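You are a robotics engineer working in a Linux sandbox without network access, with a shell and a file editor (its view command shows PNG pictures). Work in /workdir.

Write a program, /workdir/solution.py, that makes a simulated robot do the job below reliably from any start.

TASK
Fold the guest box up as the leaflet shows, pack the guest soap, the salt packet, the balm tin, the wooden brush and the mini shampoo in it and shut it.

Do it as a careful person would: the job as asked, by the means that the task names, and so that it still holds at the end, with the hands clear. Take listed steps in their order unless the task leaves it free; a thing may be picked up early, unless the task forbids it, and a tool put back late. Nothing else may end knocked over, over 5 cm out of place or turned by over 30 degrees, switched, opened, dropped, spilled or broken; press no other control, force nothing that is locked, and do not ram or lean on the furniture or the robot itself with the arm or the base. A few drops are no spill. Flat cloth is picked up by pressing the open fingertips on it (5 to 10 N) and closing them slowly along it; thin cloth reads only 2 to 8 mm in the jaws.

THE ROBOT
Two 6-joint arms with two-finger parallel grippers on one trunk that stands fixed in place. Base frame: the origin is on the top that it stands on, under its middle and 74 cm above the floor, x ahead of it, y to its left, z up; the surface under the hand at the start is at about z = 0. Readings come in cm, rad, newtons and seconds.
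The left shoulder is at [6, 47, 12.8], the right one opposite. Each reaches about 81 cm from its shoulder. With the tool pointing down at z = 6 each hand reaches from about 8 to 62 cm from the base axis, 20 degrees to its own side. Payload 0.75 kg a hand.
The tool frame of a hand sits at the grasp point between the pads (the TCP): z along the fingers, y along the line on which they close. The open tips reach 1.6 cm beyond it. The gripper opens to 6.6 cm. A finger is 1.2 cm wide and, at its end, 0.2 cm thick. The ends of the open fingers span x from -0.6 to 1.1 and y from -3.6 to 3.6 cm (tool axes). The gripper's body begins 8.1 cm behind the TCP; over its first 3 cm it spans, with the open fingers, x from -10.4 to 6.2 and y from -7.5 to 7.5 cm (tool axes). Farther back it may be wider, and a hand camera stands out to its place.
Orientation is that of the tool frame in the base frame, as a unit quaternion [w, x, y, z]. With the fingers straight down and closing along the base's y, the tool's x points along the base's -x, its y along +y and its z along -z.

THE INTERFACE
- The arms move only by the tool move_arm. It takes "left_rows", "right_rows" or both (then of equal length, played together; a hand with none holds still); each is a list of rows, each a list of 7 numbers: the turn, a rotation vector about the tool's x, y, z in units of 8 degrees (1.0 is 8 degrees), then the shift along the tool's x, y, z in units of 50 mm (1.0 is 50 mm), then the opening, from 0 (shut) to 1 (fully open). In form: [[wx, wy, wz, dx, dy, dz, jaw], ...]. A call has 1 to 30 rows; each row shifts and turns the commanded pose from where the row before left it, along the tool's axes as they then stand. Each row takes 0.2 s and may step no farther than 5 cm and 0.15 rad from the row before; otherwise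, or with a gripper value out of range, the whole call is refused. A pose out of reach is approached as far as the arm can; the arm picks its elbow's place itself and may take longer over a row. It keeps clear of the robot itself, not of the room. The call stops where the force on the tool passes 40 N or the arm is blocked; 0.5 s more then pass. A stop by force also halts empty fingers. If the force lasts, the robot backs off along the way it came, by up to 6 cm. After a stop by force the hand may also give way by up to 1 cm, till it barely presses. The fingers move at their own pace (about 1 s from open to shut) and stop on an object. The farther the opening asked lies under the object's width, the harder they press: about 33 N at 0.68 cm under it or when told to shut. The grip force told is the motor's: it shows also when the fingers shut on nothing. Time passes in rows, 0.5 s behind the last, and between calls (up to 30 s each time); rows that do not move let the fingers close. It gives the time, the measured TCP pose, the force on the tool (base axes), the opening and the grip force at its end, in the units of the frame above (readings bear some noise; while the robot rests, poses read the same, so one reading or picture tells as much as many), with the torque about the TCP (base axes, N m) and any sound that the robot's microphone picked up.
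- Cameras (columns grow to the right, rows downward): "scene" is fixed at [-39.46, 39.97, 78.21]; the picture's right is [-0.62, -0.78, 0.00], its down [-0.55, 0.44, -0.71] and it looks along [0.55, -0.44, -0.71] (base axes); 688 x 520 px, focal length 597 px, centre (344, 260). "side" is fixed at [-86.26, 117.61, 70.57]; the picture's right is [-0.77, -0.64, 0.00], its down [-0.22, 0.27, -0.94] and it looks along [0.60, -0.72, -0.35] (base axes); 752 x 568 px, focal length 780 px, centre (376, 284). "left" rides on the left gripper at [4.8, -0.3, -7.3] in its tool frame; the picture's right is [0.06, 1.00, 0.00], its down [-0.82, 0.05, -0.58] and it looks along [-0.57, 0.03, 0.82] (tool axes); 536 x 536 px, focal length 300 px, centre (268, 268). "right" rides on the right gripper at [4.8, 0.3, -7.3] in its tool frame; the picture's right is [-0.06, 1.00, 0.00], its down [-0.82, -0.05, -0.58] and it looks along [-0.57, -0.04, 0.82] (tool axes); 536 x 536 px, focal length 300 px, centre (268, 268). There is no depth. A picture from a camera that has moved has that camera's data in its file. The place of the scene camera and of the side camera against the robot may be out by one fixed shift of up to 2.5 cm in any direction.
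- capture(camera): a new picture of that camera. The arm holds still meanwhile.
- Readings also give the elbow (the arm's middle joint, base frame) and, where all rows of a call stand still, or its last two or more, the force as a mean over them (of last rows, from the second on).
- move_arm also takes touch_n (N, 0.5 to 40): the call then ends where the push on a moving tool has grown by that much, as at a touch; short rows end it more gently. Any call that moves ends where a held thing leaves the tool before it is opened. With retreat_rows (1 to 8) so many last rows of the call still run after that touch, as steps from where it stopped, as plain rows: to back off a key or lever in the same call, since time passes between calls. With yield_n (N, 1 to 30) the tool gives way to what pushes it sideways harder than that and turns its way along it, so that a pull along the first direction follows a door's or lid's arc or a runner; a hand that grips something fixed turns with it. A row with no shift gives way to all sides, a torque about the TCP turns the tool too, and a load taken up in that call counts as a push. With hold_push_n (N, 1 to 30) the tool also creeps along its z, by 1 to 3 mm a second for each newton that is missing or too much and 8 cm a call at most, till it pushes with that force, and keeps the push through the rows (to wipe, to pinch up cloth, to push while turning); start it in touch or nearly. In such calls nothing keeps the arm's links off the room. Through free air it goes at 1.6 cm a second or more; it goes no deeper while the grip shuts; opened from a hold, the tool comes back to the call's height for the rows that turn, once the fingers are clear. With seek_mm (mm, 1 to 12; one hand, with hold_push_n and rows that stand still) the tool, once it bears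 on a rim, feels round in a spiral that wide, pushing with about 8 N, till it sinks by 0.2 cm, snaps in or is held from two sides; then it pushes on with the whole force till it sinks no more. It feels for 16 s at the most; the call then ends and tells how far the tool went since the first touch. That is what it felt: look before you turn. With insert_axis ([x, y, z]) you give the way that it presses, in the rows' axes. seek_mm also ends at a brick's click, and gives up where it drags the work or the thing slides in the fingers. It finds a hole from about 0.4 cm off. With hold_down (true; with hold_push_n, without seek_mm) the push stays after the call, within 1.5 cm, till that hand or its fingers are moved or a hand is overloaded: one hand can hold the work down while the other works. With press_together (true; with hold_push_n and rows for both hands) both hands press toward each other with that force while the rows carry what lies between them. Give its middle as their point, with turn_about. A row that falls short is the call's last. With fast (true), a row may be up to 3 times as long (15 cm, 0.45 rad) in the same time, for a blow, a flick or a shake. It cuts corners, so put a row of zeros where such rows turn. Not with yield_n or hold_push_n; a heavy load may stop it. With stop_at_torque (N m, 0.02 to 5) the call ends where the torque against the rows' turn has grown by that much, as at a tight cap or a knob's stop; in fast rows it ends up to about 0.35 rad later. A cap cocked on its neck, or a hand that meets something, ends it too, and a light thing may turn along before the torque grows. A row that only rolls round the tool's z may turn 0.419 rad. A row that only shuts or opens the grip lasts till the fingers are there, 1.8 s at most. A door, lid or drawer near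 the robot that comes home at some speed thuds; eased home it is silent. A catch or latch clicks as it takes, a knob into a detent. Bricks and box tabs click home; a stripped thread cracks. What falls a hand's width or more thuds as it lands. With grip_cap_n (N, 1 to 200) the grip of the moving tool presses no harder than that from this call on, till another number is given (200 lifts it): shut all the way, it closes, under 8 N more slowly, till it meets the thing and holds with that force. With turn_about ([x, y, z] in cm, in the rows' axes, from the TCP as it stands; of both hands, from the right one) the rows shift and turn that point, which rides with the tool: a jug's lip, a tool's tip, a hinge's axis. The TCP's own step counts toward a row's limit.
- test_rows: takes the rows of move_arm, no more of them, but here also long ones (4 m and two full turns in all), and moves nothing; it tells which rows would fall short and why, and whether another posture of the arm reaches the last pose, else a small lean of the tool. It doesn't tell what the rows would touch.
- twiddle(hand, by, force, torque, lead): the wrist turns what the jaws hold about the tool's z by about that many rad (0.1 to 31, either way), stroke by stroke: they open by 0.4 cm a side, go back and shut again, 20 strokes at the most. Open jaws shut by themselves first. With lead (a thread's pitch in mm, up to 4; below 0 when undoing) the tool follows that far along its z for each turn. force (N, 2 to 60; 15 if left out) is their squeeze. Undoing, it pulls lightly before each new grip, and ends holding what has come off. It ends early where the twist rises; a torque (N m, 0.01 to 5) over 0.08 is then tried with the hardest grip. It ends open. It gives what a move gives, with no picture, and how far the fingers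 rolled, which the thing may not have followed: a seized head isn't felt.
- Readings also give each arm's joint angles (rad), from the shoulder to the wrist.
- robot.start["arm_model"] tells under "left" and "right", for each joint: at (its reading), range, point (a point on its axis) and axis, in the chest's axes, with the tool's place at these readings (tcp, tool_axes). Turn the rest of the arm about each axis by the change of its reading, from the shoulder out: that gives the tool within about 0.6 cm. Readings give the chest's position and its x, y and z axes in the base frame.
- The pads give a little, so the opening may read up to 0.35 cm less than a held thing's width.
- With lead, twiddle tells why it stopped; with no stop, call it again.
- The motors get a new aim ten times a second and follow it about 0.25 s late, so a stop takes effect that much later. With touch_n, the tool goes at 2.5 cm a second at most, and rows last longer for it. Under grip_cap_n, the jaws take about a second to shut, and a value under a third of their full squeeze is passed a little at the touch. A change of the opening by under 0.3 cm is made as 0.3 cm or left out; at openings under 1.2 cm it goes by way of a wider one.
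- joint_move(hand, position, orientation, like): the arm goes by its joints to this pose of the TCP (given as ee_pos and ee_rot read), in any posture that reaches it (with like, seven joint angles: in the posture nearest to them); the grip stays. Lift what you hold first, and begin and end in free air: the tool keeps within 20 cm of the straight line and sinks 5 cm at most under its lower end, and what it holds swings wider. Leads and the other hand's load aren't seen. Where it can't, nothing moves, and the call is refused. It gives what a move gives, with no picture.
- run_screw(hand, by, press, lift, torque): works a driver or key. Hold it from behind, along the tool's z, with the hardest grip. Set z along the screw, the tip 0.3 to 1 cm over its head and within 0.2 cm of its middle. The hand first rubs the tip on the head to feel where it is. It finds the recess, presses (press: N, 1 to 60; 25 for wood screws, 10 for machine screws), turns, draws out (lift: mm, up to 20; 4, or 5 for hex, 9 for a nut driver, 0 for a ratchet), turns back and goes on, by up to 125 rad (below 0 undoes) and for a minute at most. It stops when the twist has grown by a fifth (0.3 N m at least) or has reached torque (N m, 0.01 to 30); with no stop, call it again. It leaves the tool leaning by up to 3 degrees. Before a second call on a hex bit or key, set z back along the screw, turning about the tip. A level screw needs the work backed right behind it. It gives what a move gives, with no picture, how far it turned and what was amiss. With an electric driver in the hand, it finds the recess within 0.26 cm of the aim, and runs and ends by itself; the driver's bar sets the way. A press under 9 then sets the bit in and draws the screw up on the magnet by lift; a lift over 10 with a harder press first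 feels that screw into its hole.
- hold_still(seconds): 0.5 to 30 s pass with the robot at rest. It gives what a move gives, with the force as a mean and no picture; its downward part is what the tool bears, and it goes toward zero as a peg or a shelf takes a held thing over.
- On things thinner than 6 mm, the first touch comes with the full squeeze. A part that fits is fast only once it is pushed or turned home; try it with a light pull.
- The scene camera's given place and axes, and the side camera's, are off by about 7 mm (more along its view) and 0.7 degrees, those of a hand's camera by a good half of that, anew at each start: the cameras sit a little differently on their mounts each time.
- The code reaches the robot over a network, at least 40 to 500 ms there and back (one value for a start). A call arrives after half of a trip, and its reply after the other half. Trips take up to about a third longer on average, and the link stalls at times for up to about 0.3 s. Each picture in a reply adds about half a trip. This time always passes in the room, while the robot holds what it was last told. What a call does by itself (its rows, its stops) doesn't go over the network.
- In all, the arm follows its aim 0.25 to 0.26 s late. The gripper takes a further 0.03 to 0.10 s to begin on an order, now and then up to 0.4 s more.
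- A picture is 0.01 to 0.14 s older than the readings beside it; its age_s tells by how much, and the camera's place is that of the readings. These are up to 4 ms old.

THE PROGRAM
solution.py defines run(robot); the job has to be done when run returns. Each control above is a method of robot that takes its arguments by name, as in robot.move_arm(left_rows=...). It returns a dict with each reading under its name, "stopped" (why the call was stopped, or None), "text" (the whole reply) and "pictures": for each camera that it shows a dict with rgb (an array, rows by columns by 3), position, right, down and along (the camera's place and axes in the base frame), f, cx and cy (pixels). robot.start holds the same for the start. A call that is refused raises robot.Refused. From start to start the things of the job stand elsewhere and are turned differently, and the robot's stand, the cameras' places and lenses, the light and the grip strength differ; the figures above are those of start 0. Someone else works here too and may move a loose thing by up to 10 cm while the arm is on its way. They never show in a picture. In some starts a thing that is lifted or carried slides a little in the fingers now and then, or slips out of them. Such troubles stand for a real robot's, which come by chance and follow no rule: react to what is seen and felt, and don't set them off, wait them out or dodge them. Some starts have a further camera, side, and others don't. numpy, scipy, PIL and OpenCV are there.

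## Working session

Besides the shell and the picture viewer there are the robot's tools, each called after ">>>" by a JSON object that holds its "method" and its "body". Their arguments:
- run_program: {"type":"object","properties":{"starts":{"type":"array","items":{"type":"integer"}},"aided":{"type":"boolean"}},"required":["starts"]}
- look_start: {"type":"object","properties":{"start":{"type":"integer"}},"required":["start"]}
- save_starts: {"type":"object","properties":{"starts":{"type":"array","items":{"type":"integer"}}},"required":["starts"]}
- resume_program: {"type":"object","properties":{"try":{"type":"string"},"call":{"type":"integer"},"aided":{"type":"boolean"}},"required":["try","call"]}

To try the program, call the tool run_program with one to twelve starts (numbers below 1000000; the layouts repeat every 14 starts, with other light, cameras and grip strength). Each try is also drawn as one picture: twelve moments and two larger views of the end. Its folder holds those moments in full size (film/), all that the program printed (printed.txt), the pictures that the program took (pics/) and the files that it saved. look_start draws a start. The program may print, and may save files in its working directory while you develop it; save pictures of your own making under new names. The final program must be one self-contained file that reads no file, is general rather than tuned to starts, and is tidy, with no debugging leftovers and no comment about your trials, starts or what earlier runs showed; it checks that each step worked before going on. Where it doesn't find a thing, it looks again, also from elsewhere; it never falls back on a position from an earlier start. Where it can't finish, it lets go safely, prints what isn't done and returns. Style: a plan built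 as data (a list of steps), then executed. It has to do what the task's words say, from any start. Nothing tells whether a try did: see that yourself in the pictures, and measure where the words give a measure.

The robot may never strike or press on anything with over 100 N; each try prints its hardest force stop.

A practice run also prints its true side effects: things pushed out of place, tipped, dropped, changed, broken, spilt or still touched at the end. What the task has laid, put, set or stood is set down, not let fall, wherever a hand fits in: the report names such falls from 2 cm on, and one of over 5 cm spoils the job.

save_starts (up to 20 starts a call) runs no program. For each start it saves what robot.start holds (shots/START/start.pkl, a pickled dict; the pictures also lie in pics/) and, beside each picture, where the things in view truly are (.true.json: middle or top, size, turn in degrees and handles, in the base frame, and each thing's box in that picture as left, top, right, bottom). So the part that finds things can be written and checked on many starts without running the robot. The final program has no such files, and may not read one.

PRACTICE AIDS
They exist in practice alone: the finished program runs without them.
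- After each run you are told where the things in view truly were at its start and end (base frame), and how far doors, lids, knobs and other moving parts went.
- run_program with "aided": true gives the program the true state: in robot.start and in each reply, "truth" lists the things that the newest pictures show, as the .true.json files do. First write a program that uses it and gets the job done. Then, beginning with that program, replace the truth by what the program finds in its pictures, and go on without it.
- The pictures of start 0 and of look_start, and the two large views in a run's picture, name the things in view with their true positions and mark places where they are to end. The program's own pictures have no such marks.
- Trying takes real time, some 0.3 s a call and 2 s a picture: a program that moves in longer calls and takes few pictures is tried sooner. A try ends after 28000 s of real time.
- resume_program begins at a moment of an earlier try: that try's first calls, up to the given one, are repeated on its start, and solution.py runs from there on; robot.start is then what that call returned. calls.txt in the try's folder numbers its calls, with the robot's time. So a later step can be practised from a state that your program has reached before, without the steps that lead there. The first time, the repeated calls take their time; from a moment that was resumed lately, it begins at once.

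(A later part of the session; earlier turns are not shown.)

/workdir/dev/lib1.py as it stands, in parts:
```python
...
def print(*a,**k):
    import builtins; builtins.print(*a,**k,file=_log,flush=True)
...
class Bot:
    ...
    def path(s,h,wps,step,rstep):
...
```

```bash
cd /workdir && ls && cat src/a_kin.py src/b_motion.py
```

```text
__pycache__
dev
pics
runs
shots
solution.py
src
start0
tmp
import cv2
import numpy as np
from scipy.ndimage import map_coordinates
from scipy.optimize import least_squares
from scipy.spatial.transform import Rotation

# Lengths are in cm. Angles are in degrees, except joint angles and rotation vectors.

HANDS = ("left", "right")


# ---------------------------------------------------------------- geometry

def vec(*values):
    return np.array(values, float)


def unit(v):
    v = np.asarray(v, float)
    return v / np.linalg.norm(v)


def sin(angle):
    return np.sin(np.radians(angle))


def cos(angle):
    return np.cos(np.radians(angle))


def wrap(angle, period=360.0):
    return (angle + period / 2) % period - period / 2


def heading(v):
    return np.degrees(np.arctan2(v[1], v[0]))


def from_rotvec(v):
    return cv2.Rodrigues(np.asarray(v, float))[0]


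def to_rotvec(matrix):
    return Rotation.from_matrix(matrix).as_rotvec()


def turn(axis, angle):
    return from_rotvec(unit(axis) * np.radians(angle))


X, Y, Z = np.eye(3)


class Pose:
    """A rigid transform: a place p and a matrix of axes R."""

    def __init__(self, p=(0, 0, 0), R=np.eye(3)):
        self.p, self.R = np.array(p, float), R

    def __matmul__(self, other):
        if isinstance(other, Pose):
            return Pose(self.p + self.R @ other.p, self.R @ other.R)
        return np.asarray(other, float) @ self.R.T + self.p

    def inverse(self):
        return Pose(-self.R.T @ self.p, self.R.T)

    def shifted(self, shift):
        return Pose(self.p + shift, self.R)

    def toward(self, other, share):
        spin = from_rotvec(to_rotvec(self.R.T @ other.R) * share)
        return Pose(self.p + (other.p - self.p) * share, self.R @ spin)


def on_table(x, y, yaw):
    return Pose((x, y, 0), turn(Z, yaw))


def hinged(point, axis, angle):
    R = turn(axis, angle)
    return Pose(point - R @ point, R)


def axes(along, camera_side):
    """Tool axes with the fingers pointing along one direction and the camera on a given side."""
    z = unit(along)
    y = unit(np.cross(z, camera_side))
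    return np.column_stack([np.cross(y, z), y, z])


# ---------------------------------------------------------------- arm kinematics

SHOULDER = {"left": vec(6, 47, 12.82), "right": vec(6, -47, 12.82)}
UPPER_ARM, FOREARM = vec(5.955, 0, 30), 30.0
TIP = vec(0.35, 0, 1.6)                 # the middle between the fingertips, from the TCP
WRIST = vec(0, 0, -20) - TIP            # the wrist's centre, from that middle
FLANGE = np.column_stack([-Z, Y, X])
JOINT_LOW = vec(-3.0, -1.8, 0.25, -3.0, -1.8, -3.0)
JOINT_HIGH = vec(3.0, 1.2, 3.08, 3.0, 2.17, 3.0)


def arm_chain(hand, q):
    """The elbow's place and the fingertip pose at these joint angles."""
    waist = from_rotvec(Z * q[0])
    elbow = SHOULDER[hand] + waist @ from_rotvec(Y * q[1]) @ UPPER_ARM
    fore = waist @ from_rotvec(Y * (q[1] + q[2] - np.pi / 2))
    R = fore @ from_rotvec(X * q[3]) @ from_rotvec(Y * q[4]) @ from_rotvec(X * q[5]) @ FLANGE
    return elbow, Pose(elbow + fore[:, 0] * FOREARM - R @ WRIST, R)


def forward(hand, q):
    return arm_chain(hand, q)[1]


def inverse(hand, pose):
    """Joint angles for a fingertip pose; out of reach, those of the stretched arm."""
    w = pose @ WRIST - SHOULDER[hand]
    upper = np.linalg.norm(UPPER_ARM)
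    reach = np.clip(np.linalg.norm(w), 2, upper + FOREARM - 1e-6)
    lift = np.arccos((upper ** 2 + reach ** 2 - FOREARM ** 2) / (2 * upper * reach))
    bend = np.arccos((reach ** 2 - upper ** 2 - FOREARM ** 2) / (2 * upper * FOREARM))
    rise = np.arctan2(w[2], np.hypot(w[0], w[1])) + lift
    waist = np.arctan2(w[1], w[0])
    shoulder = np.arctan2(UPPER_ARM[2], UPPER_ARM[0]) - rise
    M = (from_rotvec(Z * waist) @ from_rotvec(Y * (bend - rise))).T @ pose.R @ FLANGE.T
    return vec(waist, shoulder, np.pi / 2 - shoulder - rise + bend, np.arctan2(M[1, 0], -M[2, 0]),
               np.arccos(np.clip(M[0, 0], -1, 1)), np.arctan2(M[0, 1], M[0, 2]))


MOUNT = {"left": Pose((4.8, -0.3, -7.3) - TIP, from_rotvec((-0.490, -0.462, 1.459))),
         "right": Pose((4.8, 0.3, -7.3) - TIP, from_rotvec((-0.469, -0.498, 1.574)))}
ERROR_SPREAD = np.r_[np.radians([0.8, 0.6, 0.8, 3, 3, 3]), [0.7, 0.7, 0.5], np.radians([0.3] * 3),
                     [0.7] * 3, np.radians([0.25] * 3)]


class Calibration:
    """How an arm differs from its readings: joint offsets, its base's place, its camera's mount."""

    def __init__(self, hand, values=np.zeros(18)):
        self.hand, self.values = hand, values
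        self.offsets = values[:6]
        tilt = from_rotvec(values[9:12])
        self.base = Pose(SHOULDER[hand] - tilt @ SHOULDER[hand] + values[6:9], tilt)
        self.mount = Pose(MOUNT[hand].p + values[12:15], from_rotvec(values[15:]) @ MOUNT[hand].R)

    def pose(self, q):
        return self.base @ forward(self.hand, q + self.offsets)

    def joints(self, pose):
        return inverse(self.hand, self.base.inverse() @ pose) - self.offsets

    def camera(self, q):
        return self.pose(q) @ self.mount


# ---------------------------------------------------------------- motion

class Failure(Exception):
    """A step did not work."""


FULL_GAP = 6.59
DEAD_BAND = np.radians([0, 0, 0, 0, 0, 0])


class Arm:
    def __init__(self, hand, reply):
        self.hand = hand
        self.model = Calibration(hand)
        self.read(reply)
        self.jaw = self.gap if self.gap > 0.6 else 0.0
        self.resume()

    def read(self, reply):
        w, x, y, z = reply[self.hand + "_ee_rot"]
        tcp = Pose(reply[self.hand + "_ee_pos"], Rotation.from_quat([x, y, z, w]).as_matrix())
        self.q = inverse(self.hand, tcp @ Pose(TIP))
        self.gap = reply[self.hand + "_finger_gap"]
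        self.force = vec(*reply[self.hand + "_contact_force"])

    def resume(self):
        """Take the measured posture as the commanded one, as the robot does after a stop."""
        self.sent, self.wanted, self.lead = self.q, self.q, np.zeros(6)

    @property
    def pose(self):
        return self.model.pose(self.q)

    @property
    def goal(self):
        return self.model.pose(self.wanted)

    def reaches(self, pose, margin=0.0):
        q = self.model.joints(pose)
        return bool(np.all(q > JOINT_LOW + margin) and np.all(q < JOINT_HIGH - margin))

    def row(self, q, jaw):
        """The row that leads to q; each joint is sent on by what its friction holds it back."""
        self.lead = np.clip(self.lead + 6 * (q - self.wanted), -DEAD_BAND, DEAD_BAND)
        before = forward(self.hand, self.sent) @ Pose(-TIP)
        self.wanted, self.sent, self.jaw = q, q + self.lead, jaw
        step = before.inverse() @ forward(self.hand, self.sent) @ Pose(-TIP)
        return [float(v) for v in (*np.degrees(to_rotvec(step.R)) / 8, *step.p / 5, min(1, jaw / FULL_GAP))]


def rows_between(a, b, pace):
    travel = max(np.linalg.norm(a.p - b.p), np.linalg.norm(a @ -TIP - b @ -TIP))
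    spin = np.linalg.norm(to_rotvec(a.R.T @ b.R))
    return max(1, int(np.ceil(max(travel / pace, spin / 0.115))))


class Arms:
    """Both arms, moved by true fingertip poses."""

    def __init__(self, robot):
        self.robot = robot
        self.arm = {hand: Arm(hand, robot.start) for hand in HANDS}
        self.reply = robot.start

    def __getitem__(self, hand):
        return self.arm[hand]

    def track(self, hand, way, pace):
        """Rows as (joints, jaw). A way lists poses, and numbers that set the jaw and take one row."""
        arm = self.arm[hand]
        pose, q, jaw, rows = arm.goal, arm.wanted, arm.jaw, []
        for point in way:
            if isinstance(point, tuple):
                point, jaw = point
            if not isinstance(point, Pose):
                jaw = jaw if point is None else point
                rows.append((q, jaw))
                continue
            count = rows_between(pose, point, pace)
            for k in range(1, count + 1):
                between = pose.toward(point, k / count)
                if not arm.reaches(between):
                    raise Failure(f"the {hand} hand cannot reach {between.p.round(1)} {arm.model.joints(between).round(2)}")
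                q = arm.model.joints(between)
                rows.append((q, jaw))
            pose = point
        return rows

    def move(self, ways, pace=3.0, **options):
        """Play the hands' ways together. Returns whether they ran to their ends."""
        tracks = {hand: self.track(hand, way, pace) for hand, way in ways.items()}
        length = max(map(len, tracks.values()))
        for first in range(0, length, 30):
            rows = {hand + "_rows": [self.arm[hand].row(*track[min(k, len(track) - 1)])
                                     for k in range(first, min(first + 30, length))]
                    for hand, track in tracks.items()}
            self.reply = self.robot.move_arm(**rows, **options)
            for arm in self.arm.values():
                arm.read(self.reply)
            if self.reply["stopped"] or "out of reach" in self.reply["text"]:
                for hand in ways:
                    self.arm[hand].resume()
                return False
        return True

    def swing(self, hand, pose):
        """A way to the pose that is straight in the joints, and so within reach all along."""
        arm = self.arm[hand]
        start, end = arm.wanted, arm.model.joints(pose)
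        fine = [arm.model.pose(start + (end - start) * s) for s in np.linspace(0, 1, 121)]
        way = [fine[0]]
        for here, ahead in zip(fine[1:], fine[2:]):
            if rows_between(way[-1], ahead, 3.0) > 1:
                way.append(here)
        return way[1:] + [pose]
```

```bash
cd /workdir && cat src/c_vision.py dev/dbg.py dev/mk.sh
```

```text
# ---------------------------------------------------------------- pictures

CARD = 0.3
OUTLINE = np.array([
    (0, -20.25), (3.6, -20.25), (3.7, -20.56), (6.9, -20.56), (7.0, -20.25), (9.08, -20.25), (9.37, -15.13),
    (9.37, -14.46), (9.9, -14.83), (13.73, -14.83), (14.76, -12.8), (14.76, -8.83), (14.95, -8.83),
    (14.95, 8.83), (14.76, 8.83), (14.76, 12.8), (13.73, 14.83), (9.9, 14.83), (9.2, 14.99), (10.42, 15.36),
    (11.81, 16.71), (12.86, 18.32), (13.68, 19.97), (13.68, 29.22), (9.24, 31.03), (9.24, 31.77),
    (8.68, 31.8), (7.53, 36.2), (0, 36.2)])


def outline_samples(spacing=0.5):
    """Points on the flat blank's rim and their outward normals."""
    points, normals = [], []
    for a, b in zip(OUTLINE, OUTLINE[1:]):
        length = np.linalg.norm(b - a)
        count = int(length / spacing) if length > 0.9 else 0
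        for k in range(count):
            points.append([*(a + (b - a) * (k + 0.5) / count), CARD])
            normals.append([(b - a)[1] / length, (a - b)[0] / length, 0])
    mirror = vec(-1, 1, 1)
    return np.r_[points, points * mirror], np.r_[normals, normals * mirror]


RIM, RIM_NORMALS = outline_samples()


def sample(image, pixels):
    return map_coordinates(image, [pixels[..., 1] - 0.5, pixels[..., 0] - 0.5], order=1, mode="nearest")


class View:
    """A picture, with its camera's pose as far as that is known."""

    def __init__(self, name, picture, arm=None):
        self.name, self.rgb = name, np.asarray(picture["rgb"])
        self.f, self.centre = picture["f"], vec(picture["cx"], picture["cy"])
        given = np.column_stack([picture["right"], picture["down"], picture["along"]])
        self.camera = Pose(picture["position"], Rotation.from_matrix(given).as_matrix())
        if arm is not None:
            self.q, self.gap = arm.q, arm.gap
            self.camera = arm.model.camera(arm.q)
        smooth = cv2.GaussianBlur(self.rgb, (0, 0), 0.7).astype(np.float32)
        red, blue = smooth[..., 0], smooth[..., 2]
        self.blueness = (blue - red) / (blue + red + 25)
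        card = ((self.blueness > 0.22) & (blue > 55)).astype(np.uint8)
        self.card = cv2.morphologyEx(card, cv2.MORPH_CLOSE, np.ones((5, 5), np.uint8))
        self.ground = ((self.blueness < 0.08) & (smooth.max(2) > 95) & (self.card == 0)).astype(np.uint8)
        self.outside = (cv2.distanceTransform(self.ground, cv2.DIST_L2, 5)
                        - cv2.distanceTransform(self.card, cv2.DIST_L2, 5))

    def pixels(self, points, camera=None):
        local = (camera or self.camera).inverse() @ points
        return local[..., :2] / np.maximum(local[..., 2:], 0.5) * self.f + self.centre

    def shows(self, pixels, margin=3):
        size = vec(*self.rgb.shape[1::-1])
        return np.all((pixels > margin) & (pixels < size - margin), axis=-1)

    def card_edges(self, pixels, normals, span):
        """Near each pixel, along its normal, the place where the card ends, and whether there is one."""
        steps = np.arange(-span, span + 0.1, 0.5)
        profile = sample(self.blueness, pixels[:, None] + normals[:, None] * steps[:, None])
        drop = profile[:, :-2] - profile[:, 2:]
        peak = drop.max(1)
        near = abs(np.arange(drop.shape[1]) - drop.argmax(1)[:, None]) < 4
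        weight = np.clip(drop - peak[:, None] / 2, 0, None) * near
        edges = pixels + normals * (weight @ steps[1:-1] / (weight.sum(1) + 1e-9) + 0.8)[:, None]
        found = (self.shows(pixels, span) & (peak > 0.08) & (sample(self.blueness, edges - 3.5 * normals) > 0.22)
                 & (sample(self.ground.astype(np.float32), edges + 4 * normals) > 0.5))
        return edges, found


def rim_seen_from(camera):
    """The rim's points at the height at which this camera (in the blank's frame) sees the card end."""
    points = RIM.copy()
    points[((camera.p - RIM) * RIM_NORMALS).sum(1) > 0, 2] = 0.18
    return points


def match_blank(view, camera):
    """Fit the camera's pose in the flat blank's frame. Gives it with the rim points and their edges."""
    def moved(x):
        return Pose(camera.p + x[:3], from_rotvec(x[3:] / 30) @ camera.R)

    x = np.zeros(6)
    for _ in range(3):
        points = RIM[view.shows(view.pixels(RIM, moved(x)), 8)]
        if len(points) < 30:
            return None
        x = least_squares(lambda x: np.r_[sample(view.outside, view.pixels(points, moved(x))), 1.5 * x],
                          x, loss="soft_l1", f_scale=3, max_nfev=30).x
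    for span in (8, 4, 3):
        points = rim_seen_from(moved(x))
        pixels = view.pixels(points, moved(x))
        along = view.pixels(points + 0.05 * np.cross(RIM_NORMALS, Z), moved(x)) - pixels
        normals = np.c_[along[:, 1], -along[:, 0]] / (np.linalg.norm(along, axis=1)[:, None] + 1e-9)
        edges, found = view.card_edges(pixels, normals, span)
        if found.sum() < 50:
            return None
        points, edges, normals = points[found], edges[found], normals[found]
        fit = least_squares(lambda x: np.r_[((view.pixels(points, moved(x)) - edges) * normals).sum(1), 0.25 * x],
                            x, loss="soft_l1", f_scale=0.7)
        x = fit.x
    good = abs(fit.fun[:-6]) < 1.0
    return moved(x), points[good], edges[good], normals[good]


FINGER_CORNERS = np.array([(0.5, -3.34, 0), (0.5, 3.34, 0)])


def fingertip_pixels(views):
    """Where the open fingers' near corners lie in a hand camera's pictures."""
    bright = np.max([view.rgb.max(2) for view in views], axis=0).astype(np.float32)
    bright = cv2.resize(cv2.GaussianBlur(bright, (0, 0), 0.6), None, fx=3, fy=3, interpolation=cv2.INTER_CUBIC)
    rows, columns = np.nonzero(cv2.morphologyEx((bright < 100).astype(np.uint8), cv2.MORPH_OPEN, np.ones((3, 3))))
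    dark = (np.c_[columns, rows] + 0.5) / 3
    corners = []
    for side, expected in zip((1, -1), views[0].pixels(FINGER_CORNERS, MOUNT[views[0].name])):
        near = dark[np.linalg.norm(dark - expected, axis=1) < 85]
        if len(near) == 0:
            return None
        corners.append(near[np.argmax(near @ vec(0.55 * side, -0.83))] + vec(0.4 * side, -0.6))
    return np.array(corners)


def fit_calibration(sightings, placements, models):
    """Fit the arms' errors and the blank's placements to sightings (view, placement's index, match)."""
    hands = [hand for hand in HANDS if any(view.name == hand for view, _, _ in sightings)]
    tips = {hand: fingertip_pixels([view for view, _, _ in sightings if view.name == hand]) for hand in hands}
    count = 3 * len(placements)

    def unpack(x):
        errors = x[count:].reshape(-1, 18) * ERROR_SPREAD
        return x[:count].reshape(-1, 3), {hand: Calibration(hand, e) for hand, e in zip(hands, errors)}

    def misfit(x):
        places, fitted = unpack(x)
        parts = [x[count:]]
        for view, index, (_, points, edges, normals) in sightings:
            camera = on_table(*places[index]).inverse() @ fitted[view.name].camera(view.q)
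            parts.append(((view.pixels(points, camera) - edges) * normals).sum(1) / 2)
        for hand in hands:
            if tips[hand] is not None:
                view = next(view for view, _, _ in sightings if view.name == hand)
                parts.append((view.pixels(FINGER_CORNERS, fitted[hand].mount) - tips[hand]).ravel())
        return np.concatenate(parts)

    start = np.concatenate([np.ravel(placements)] + [models[hand].values / ERROR_SPREAD for hand in hands])
    fit = least_squares(misfit, start, loss="soft_l1", f_scale=2, max_nfev=25)
    return (*unpack(fit.x), 2 * np.std(fit.fun))


def looking(hand, place, target, top):
    """The fingertip pose at which the hand's camera looks from a place at a target, with a given top side."""
    along = unit(np.asarray(target, float) - place)
    right = unit(np.cross(along, top))
    return Pose(place, np.column_stack([right, np.cross(along, right), along])) @ MOUNT[hand].inverse()


import pickle, builtins, os, traceback, time
from PIL import Image
np.set_printoptions(precision=2,suppress=True,linewidth=220)
_log=open('log.txt','w')
def log(*a): builtins.print(*a,file=_log,flush=True)
LOC={'back wall':(0,9.15),'front wall':(0,-9.15),'right side':(9.64,0),'left side':(-9.64,0)}
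class Spy:
    """Wraps the robot: counts calls, keeps the truth, saves pictures."""
    def __init__(s,robot):
        s.r=robot; s.start=robot.start; s.Refused=robot.Refused; s.n=0; s.T={}; s.note(robot.start); s.rec=[]
    def note(s,r):
        s.seen=[t['name'] for t in r.get('truth') or []]
        for t in r.get('truth') or []: s.T[t['name']]=t
    def pose(s):
        t=s.T['guest box']; a=[(0,0)]; b=[t['centre'][:2]]
        for n in s.seen:
            if n[10:] in LOC: a.append(LOC[n[10:]]); b.append(s.T[n]['pivot'][:2])
        if len(a)<3: return vec(*b[0],t['yaw'])
        if 'guest box' not in s.seen: a,b=a[1:],b[1:]
        a=np.array(a)@[1,1j]; b=np.array(b)@[1,1j]; th=np.angle(((b-b.mean())*np.conj(a-a.mean())).sum()); c=b.mean()-a.mean()*np.exp(1j*th)
        return vec(c.real,c.imag,np.degrees(th))
    def state(s):
        if not s.T: return ''
        t=s.T['guest box']
        return (f"box {t['centre']} {t['yaw']:.0f} "+(f"tilt {t['tilt']} " if t['tilt'] else '') if 'guest box' in s.seen else '')+' '.join(''.join(w[0] for w in n.split()[2:]).upper()+f"={s.T[n]['now']:.0f}" for n in sorted(s.seen) if 'now' in s.T[n] and abs(s.T[n]['now'])>1.5)
    def __getattr__(s,name):
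        def call(**kw):
            r=getattr(s.r,name)(**kw); s.n+=1; s.note(r)
            if name=='capture':
                c=kw['camera']; Image.fromarray(r['pictures'][c]['rgb']).save(f'c{s.n:03d}_{c}.png'); log(f'#{s.n} cap',c,s.state())
            else:
                extra=[l for l in r['text'].split('\n') if not l.startswith(('time','left_','right_','chest','left joints','right joints','stops so far'))]
                if extra: log('   !!',[e[:170] for e in extra])
            return r
        return call
_move=Arms.move
def _logged(s,ways,*a,**k):
    ok=_move(s,ways,*a,**k)
    F=getattr(s,'dbgframe',Pose()).inverse()
    for i,h in enumerate(ways):
        A=s[h]
        log(f"#{s.robot.n} t={s.reply['time']:.0f} {h[0]} goal",F@A.goal.p,'at',F@A.pose.p,'F',(F.R@A.force).round(0),'gap',A.gap,'dq',np.degrees(A.q-A.wanted).round(1),s.robot.state() if i==0 else '')
        s.robot.rec.append((h,A.q,A.wanted,A.sent,A.force))
    return ok
Arms.move=_logged
PARK=vec(0.9,-0.55,1.55,0,1.9,0)
def park(arms,*hands):
    arms.move({h:arms.swing(h,arms[h].model.pose(PARK*[1 if h=='right' else -1,1,1,1,1,1])) for h in hands})
def cap(arms,*names):
    for n in names: v=View(n,arms.robot.capture(camera=n)['pictures'][n],arms.arm.get(n))
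    return v
VIEWS={'right':[((14,-22,24),(0,0),100),((18,-14,23),(0,4),-20),((12,-5,25),(0,12),-150),((20,-25,24),(2,-2),-90),((16,0,24),(2,14),150)],
       'left':[((14,16,25),(0,22),-100),((20,8,24),(0,18),20),((13,0,25),(0,10),150),((17,-8,23),(0,2),80),((15,-6,24),(0,6),-140)]}
def calibrate(arms):
    place=arms.robot.pose(); S=[]
    park(arms,*HANDS)
    for h in ('right','left'):
        for cam,tg,roll in VIEWS[h]:
            cam=vec(*cam); top=turn(Z,roll)@unit((SHOULDER[h]-cam)*[1,1,0])
            pose=looking(h,cam,on_table(*place)@vec(*tg,0),top)
            if not arms[h].reaches(pose): log('skip',h,cam,arms[h].model.joints(pose)); continue
            arms.move({h:arms.swing(h,pose)+[None]})
            v=cap(arms,h); m=match_blank(v,on_table(*place).inverse()@v.camera)
            if m: S.append((v,0,m)); log(len(m[1]))
        park(arms,h)
    t=time.time(); places,models,rms=fit_calibration(S,[place],{h:arms[h].model for h in HANDS})
    log('cal',time.time()-t,rms,places,place)
    G=on_table(*place)@on_table(*places[0]).inverse()
    for h in HANDS:
        b=G@models[h].base; v=models[h].values.copy(); v[9:12]=to_rotvec(b.R); v[6:9]=b@SHOULDER[h]-SHOULDER[h]
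        arms[h].model=Calibration(h,v); log(h,v.round(4).tolist())
def run(robot):
    arms=Arms(Spy(robot))
    try: experiment(arms,arms.robot)
    except Exception: log(traceback.format_exc())
    pickle.dump(arms.robot.rec,open('rec.pkl','wb'))
#!/bin/bash
cd /workdir; cat src/*.py dev/dbg.py - > solution.py; python3 -m py_compile solution.py
```

View /workdir/start0/pics/000_scene.png

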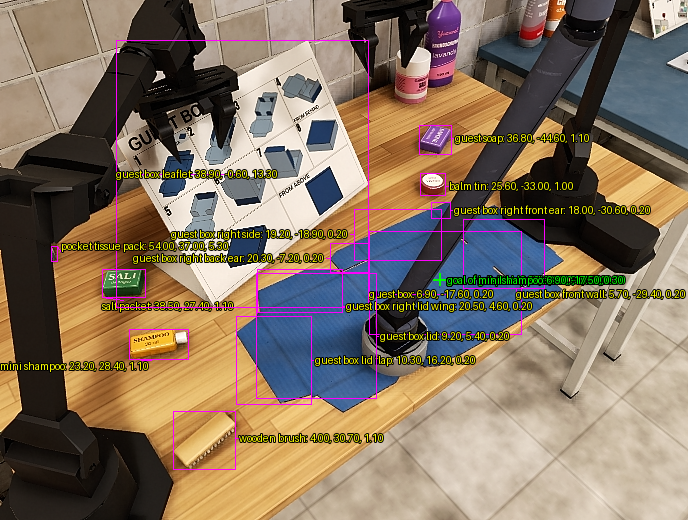

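```bash
cd /workdir && ls tmp runs runs/007_start0 && cat shots/0/pics/*scene*.true.json | python3 -c "
import json,sys
d=json.load(sys.stdin)
for t in (d if isinstance(d,list) else d.get('things',d)): print(t)" | cut -c1-420
```

```text
runs:
002_start0
003_start0
004_start11
004_start6
004_start7
005_start11
005_start7
005_start8
006_start8
007_start0
007_start7

runs/007_start0:
c003_right.png
c005_right.png
c007_right.png
c009_right.png
c012_right.png
c015_left.png
c017_left.png
c019_left.png
c021_left.png
c024_left.png
c036_left.png
c037_scene.png
calls.txt
film
film.png
log.txt
pics
printed.txt
rec.pkl
solution.py

tmp:
a.png
b.png
cal.pkl
m0.png
m1.png
m2.png
o.py
{'name': 'guest box', 'centre': [6.9, -17.6, 0.2], 'size': [19.3, 18.3, 0.3], 'yaw': -6.0, 'tilt': 0, 'foot_top_z': [0.0, 0.3], 'box': [369, 231, 521, 334]}
{'name': 'guest soap', 'centre': [36.8, -44.6, 1.1], 'size': [7.5, 5.0, 2.2], 'yaw': 117.0, 'tilt': 0, 'foot_top_z': [0.0, 2.2], 'box': [419, 125, 451, 154]}
{'name': 'guest box inside', 'top': [6.9, -17.5, 0.3], 'size': [16.6, 14.6], 'yaw': -6.0}
{'name': 'salt packet', 'centre': [38.5, 27.4, 1.1], 'size': [6.0, 4.2, 2.2], 'yaw': -124.0, 'tilt': 0, 'foot_top_z': [0.0, 2.2], 'box': [102, 269, 145, 297]}
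{'name': 'balm tin', 'centre': [25.6, -33.0, 1.0], 'size': [5.0, 5.0, 2.0], 'yaw': 54.0, 'tilt': 0, 'foot_top_z': [0.0, 2.0], 'box': [420, 173, 445, 195]}
{'name': 'wooden brush', 'centre': [4.0, 30.7, 1.1], 'size': [8.2, 3.0, 2.2], 'yaw': 99.0, 'tilt': 0, 'foot_top_z': [0.0, 2.2], 'box': [173, 411, 235, 469]}
{'name': 'mini shampoo', 'centre': [23.2, 28.4, 1.1], 'size': [8.6, 3.4, 2.1], 'yaw': -113.0, 'tilt': 0, 'foot_top_z': [0.0, 2.1], 'box': [129, 329, 188, 359]}
{'name': 'guest box leaflet', 'centre': [38.9, -0.6, 13.3], 'size': [42.0, 19.3, 26.5], 'yaw': -77.0, 'tilt': 0, 'foot_top_z': [0.0, 26.5], 'box': [116, 40, 368, 307]}
{'name': 'guest box right lid wing', 'centre': [20.5, 4.6, 0.2], 'handles': [[22.2, 5.7, 0.2]], 'moves': 'turns', 'axis': [-0.1, -0.99, 0.0], 'pivot': [18.4, 4.5, 0.2], 'now': 0.0, 'shut_open': [90.0, 0.0], 'box': [257, 269, 342, 312]}
{'name': 'guest box right side', 'centre': [19.2, -18.9, 0.2], 'moves': 'turns', 'axis': [-0.1, -0.99, 0.0], 'pivot': [16.5, -18.6, 0.2], 'now': 0.0, 'shut_open': [90.0, 0.0], 'box': [354, 209, 441, 260]}
{'name': 'guest box right front ear', 'centre': [18.0, -30.6, 0.2], 'handles': [[17.3, -32.8, 0.2]], 'moves': 'turns', 'axis': [-0.99, 0.1, 0.0], 'pivot': [18.3, -27.6, 0.2], 'now': -0.0, 'shut_open': [90.0, 0.0], 'box': [431, 202, 450, 218]}
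{'name': 'guest box right back ear', 'centre': [20.3, -7.2, 0.2], 'handles': [[20.1, -4.9, 0.2]], 'moves': 'turns', 'axis': [0.99, -0.1, 0.0], 'pivot': [20.1, -10.1, 0.2], 'now': 0.0, 'shut_open': [90.0, 0.0], 'box': [330, 243, 369, 272]}
{'name': 'guest box lid flap', 'centre': [10.3, 16.2, 0.2], 'handles': [[10.5, 17.7, 0.2]], 'moves': 'turns', 'axis': [0.99, -0.1, 0.0], 'pivot': [10.1, 14.0, 0.2], 'now': 0.0, 'shut_open': [90.0, 0.0], 'box': [236, 316, 311, 404]}
{'name': 'guest box lid', 'centre': [9.2, 5.4, 0.2], 'moves': 'turns', 'axis': [0.99, -0.1, 0.0], 'pivot': [8.4, -3.2, 0.2], 'now': 0.0, 'shut_open': [90.0, 0.0], 'box': [256, 273, 376, 398]}
{'name': 'pocket tissue pack', 'centre': [54.0, 37.0, 5.3], 'size': [5.5, 2.6, 10.5], 'yaw': -98.0, 'tilt': 0, 'foot_top_z': [0.0, 10.5], 'box': [51, 246, 57, 261]}
{'name': 'guest box front wall', 'centre': [5.7, -29.4, 0.2], 'moves': 'turns', 'axis': [-0.99, 0.1, 0.0], 'pivot': [6.0, -26.7, 0.2], 'now': -0.0, 'shut_open': [90.0, 0.0], 'box': [463, 219, 544, 288]}
```

```bash
cd /workdir && cat runs/007_start0/log.txt | cut -c1-220
```

```text
#1 t=3 l goal [18.1  31.75 36.66] at [18.13 31.57 36.71] F [ 0. -2.  2.] gap 6.59 dq [-0.5 -0.1  0.   0.2 -0.5 -0.5] box [6.9, -17.6, 0.2] -6 
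#1 t=3 r goal [ 18.1  -31.75  36.66] at [ 18.24 -31.64  36.59] F [1. 1. 2.] gap 6.59 dq [ 0.1  0.   0.2 -0.2 -0.5  0.2] 
#2 t=8 r goal [ 12.66 -20.39  14.27] at [ 12.83 -20.4   14.69] F [-1.  0.  2.] gap 6.59 dq [ 0.1 -0.3 -0.4 -0.6  0.6  0.8] box [6.9, -17.6, 0.2] -6 
#3 cap right box [6.9, -17.6, 0.2] -6 
127
#4 t=14 r goal [ 13.07 -15.05  14.42] at [ 13.05 -15.21  14.4 ] F [-1. -3.  0.] gap 6.59 dq [ 0.1 -0.4  0.4 -0.5 -0.3 -0. ] box [6.9, -17.6, 0.2] -6 
#5 cap right box [6.9, -17.6, 0.2] -6 
103
#6 t=19 r goal [ 9.92 -3.91 15.33] at [10.02 -3.87 14.43] F [ 1.  3. -0.] gap 6.59 dq [ 0.1  1.2 -0.1 -0.5  0.  -0. ] box [6.9, -17.6, 0.2] -6 
#7 cap right box [6.9, -17.6, 0.2] -6 
87
#8 t=22 r goal [ 14.79 -22.39  15.93] at [ 14.94 -22.2   15.74] F [2. 1. 0.] gap 6.59 dq [ 0.3  0.5 -0.4 -0.1 -0.4  0.5] box [6.9, -17.6, 0.2] -6 
#9 cap right box [6.9, -17.6, 0.2] -6 
153
#11 t=35 r goal [14.67 -0.44 14.14] at [14.76 -0.58 14.14] F [-0. -1.  1.] gap 6.59 dq [ 0.1 -0.  -0.  -0.5  0.4  0.8] box [6.9, -17.6, 0.2] -6 
#12 cap right box [6.9, -17.6, 0.2] -6 
148
#13 t=43 r goal [ 18.1  -31.75  36.66] at [ 18.18 -31.73  36.29] F [-0.  0. -2.] gap 6.59 dq [ 0.1 -0.1  0.9 -0.2 -0.6 -0.5] box [6.9, -17.6, 0.2] -6 
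#14 t=48 l goal [13.74 11.84 15.96] at [13.91 11.84 16.66] F [0. 0. 1.] gap 6.59 dq [-0.2 -0.6 -0.4  0.8  0.7 -1.1] box [6.9, -17.6, 0.2] -6 
#15 cap left box [6.9, -17.6, 0.2] -6 
166
#16 t=54 l goal [15.09  6.42 15.48] at [14.92  6.55 15.73] F [-2.  5. -1.] gap 6.59 dq [-0.4 -1.   0.6  0.8 -0.5 -0.1] box [6.9, -17.6, 0.2] -6 
#17 cap left box [6.9, -17.6, 0.2] -6 
128
#18 t=59 l goal [10.62 -4.12 16.26] at [10.79 -4.19 15.27] F [ 1. -4. -1.] gap 6.59 dq [ 0.   1.2 -0.4  1.1 -0.  -0.3] box [6.9, -17.6, 0.2] -6 
#19 cap left box [6.9, -17.6, 0.2] -6 
150
#20 t=63 l goal [ 11.92 -10.69  14.87] at [ 11.71 -10.83  14.61] F [ 1. -2.  0.] gap 6.59 dq [-0.3  0.7 -1.1  0.3  0.  -0.5] box [6.9, -17.6, 0.2] -6 
#21 cap left box [6.9, -17.6, 0.2] -6 
128
#23 t=74 l goal [13.21 -9.16 14.73] at [13.36 -9.26 13.26] F [ 0. -4. -0.] gap 6.59 dq [-0.1  1.8 -0.5  0.9  0.5 -0.5] box [6.9, -17.6, 0.2] -6 
#24 cap left box [6.9, -17.6, 0.2] -6 
100
#25 t=81 l goal [18.1  31.75 36.66] at [18.03 31.63 36.81] F [ 1. -1.  1.] gap 6.59 dq [-0.5 -0.3 -0.   0.2 -0.5 -0.1] box [6.9, -17.6, 0.2] -6 
cal 1.4374792575836182 0.758317228107407 [[  6.83 -17.65  -5.1 ]] [  6.91 -17.61  -5.83]
left [0.0163, 0.0072, -0.0109, -0.0265, 0.0502, 0.0252, 0.864, 0.3892, -0.0905, -0.0028, -0.0034, -0.0107, -0.2892, -0.1414, 0.6692, 0.0012, 0.0042, 0.0009]
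right [-0.0192, -0.0052, 0.0067, 0.0898, -0.0068, 0.0429, -0.2493, -0.2735, -0.0438, 0.0035, 0.0002, -0.015, -0.2419, 0.1323, -0.1284, -0.0044, -0.0047, 0.0008]
#26 t=88 l goal [3.  7.5 6. ] at [3.22 7.86 6.16] F [-1.  4. -0.] gap 0.0 dq [-0.1 -0.5  0.3  1.9  0.6 -1.5] box [6.9, -17.6, 0.2] -6 
#27 t=89 l goal [3.  7.5 3. ] at [3.18 7.27 3.71] F [ 0. -1.  1.] gap 0.0 dq [-0.1 -0.3 -0.8  1.5  0.7 -1. ] box [6.9, -17.6, 0.2] -6 
#28 t=90 l goal [3.  7.5 2. ] at [3.15 7.3  2.76] F [-0. -1.  2.] gap 0.0 dq [-0.1 -0.5 -0.6  1.4  0.6 -0.9] box [6.9, -17.6, 0.2] -6 
#29 t=91 l goal [3.  7.5 1. ] at [3.15 7.39 1.72] F [ 0. -0.  2.] gap 0.0 dq [-0.1 -0.6 -0.3  1.4  0.4 -1. ] box [6.9, -17.6, 0.2] -6 
#30 t=92 l goal [3.  7.5 0.5] at [3.15 7.33 1.16] F [-0. -1.  0.] gap 0.0 dq [-0.1 -0.5 -0.5  1.3  0.5 -0.9] box [6.9, -17.6, 0.2] -6 
#31 t=92 l goal [ 3.   7.5 -0. ] at [3.16 7.31 0.72] F [-0. -1.  1.] gap 0.0 dq [-0.1 -0.6 -0.4  1.2  0.4 -0.9] box [6.9, -17.6, 0.2] -6 
#32 t=93 l goal [ 3.   7.5 -0.5] at [3.2  7.19 0.46] F [-1.  1.  6.] gap 0.0 dq [-0.1 -0.7 -0.7  1.3  0.6 -0.9] box [6.9, -17.7, 0.2] -6 
#33 t=94 l goal [ 3.   7.5 -1. ] at [3.21 7.07 0.47] F [-0.  1.  8.] gap 0.0 dq [-0.1 -1.2 -0.6  1.2  0.4 -0.8] box [6.9, -17.8, 0.2] -6 
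#34 t=95 l goal [ 3.   7.5 -2. ] at [3.28 6.75 0.48] F [-1.  6. 15.] gap 0.0 dq [-0.1 -2.1 -0.8  1.5  0.4 -1.4] box [7.0, -18.2, 0.2] -6 
#35 t=96 l goal [ 3.   7.5 -3. ] at [3.38 6.39 0.46] F [-1.  6. 19.] gap 0.0 dq [-0.  -2.9 -1.   1.4  0.3 -1.3] box [7.0, -18.5, 0.2] -6 
#36 cap left box [7.0, -18.5, 0.2] -6 
#37 cap scene box [7.0, -18.5, 0.2] -6 
```

```bash
cd /workdir && python3 -c "
from PIL import Image
im=Image.open('shots/0/pics/000_scene.png') if __import__('os').path.exists('shots/0/pics/000_scene.png') else None
import glob
print(glob.glob('shots/0/pics/*'))
" ; ls runs/003_start0 runs/002_start0 | head -60
```

```text
['shots/0/pics/000_scene.png', 'shots/0/pics/000_left.json', 'shots/0/pics/000_left.png', 'shots/0/pics/000_side.true.json', 'shots/0/pics/000_scene.json', 'shots/0/pics/000_scene.true.json', 'shots/0/pics/000_right.true.json', 'shots/0/pics/000_right.png', 'shots/0/pics/000_left.true.json', 'shots/0/pics/000_side.json', 'shots/0/pics/000_right.json', 'shots/0/pics/000_side.png']
runs/002_start0:
calls.txt
film
film.png
pics
printed.txt
solution.py

runs/003_start0:
c00_scene.pkl
c00_scene.png
c01_scene.pkl
c01_scene.png
c02_scene.pkl
c02_scene.png
c03_right.pkl
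c03_right.png
c04_left.pkl
c04_left.png
c05_scene.pkl
c05_scene.png
c06_right.pkl
c06_right.png
c07_left.pkl
c07_left.png
c08_scene.pkl
c08_scene.png
c09_right.pkl
c09_right.png
c10_left.pkl
c10_left.png
calls.txt
film
film.png
pics
printed.txt
solution.py
```

```bash
cd /workdir && python3 -c "
from PIL import Image
im=Image.open('shots/0/pics/000_scene.png').crop((110,35,380,310)).resize((1000,1020),Image.LANCZOS); im.save('tmp/a.png')
"
```

```text
(no output)
```

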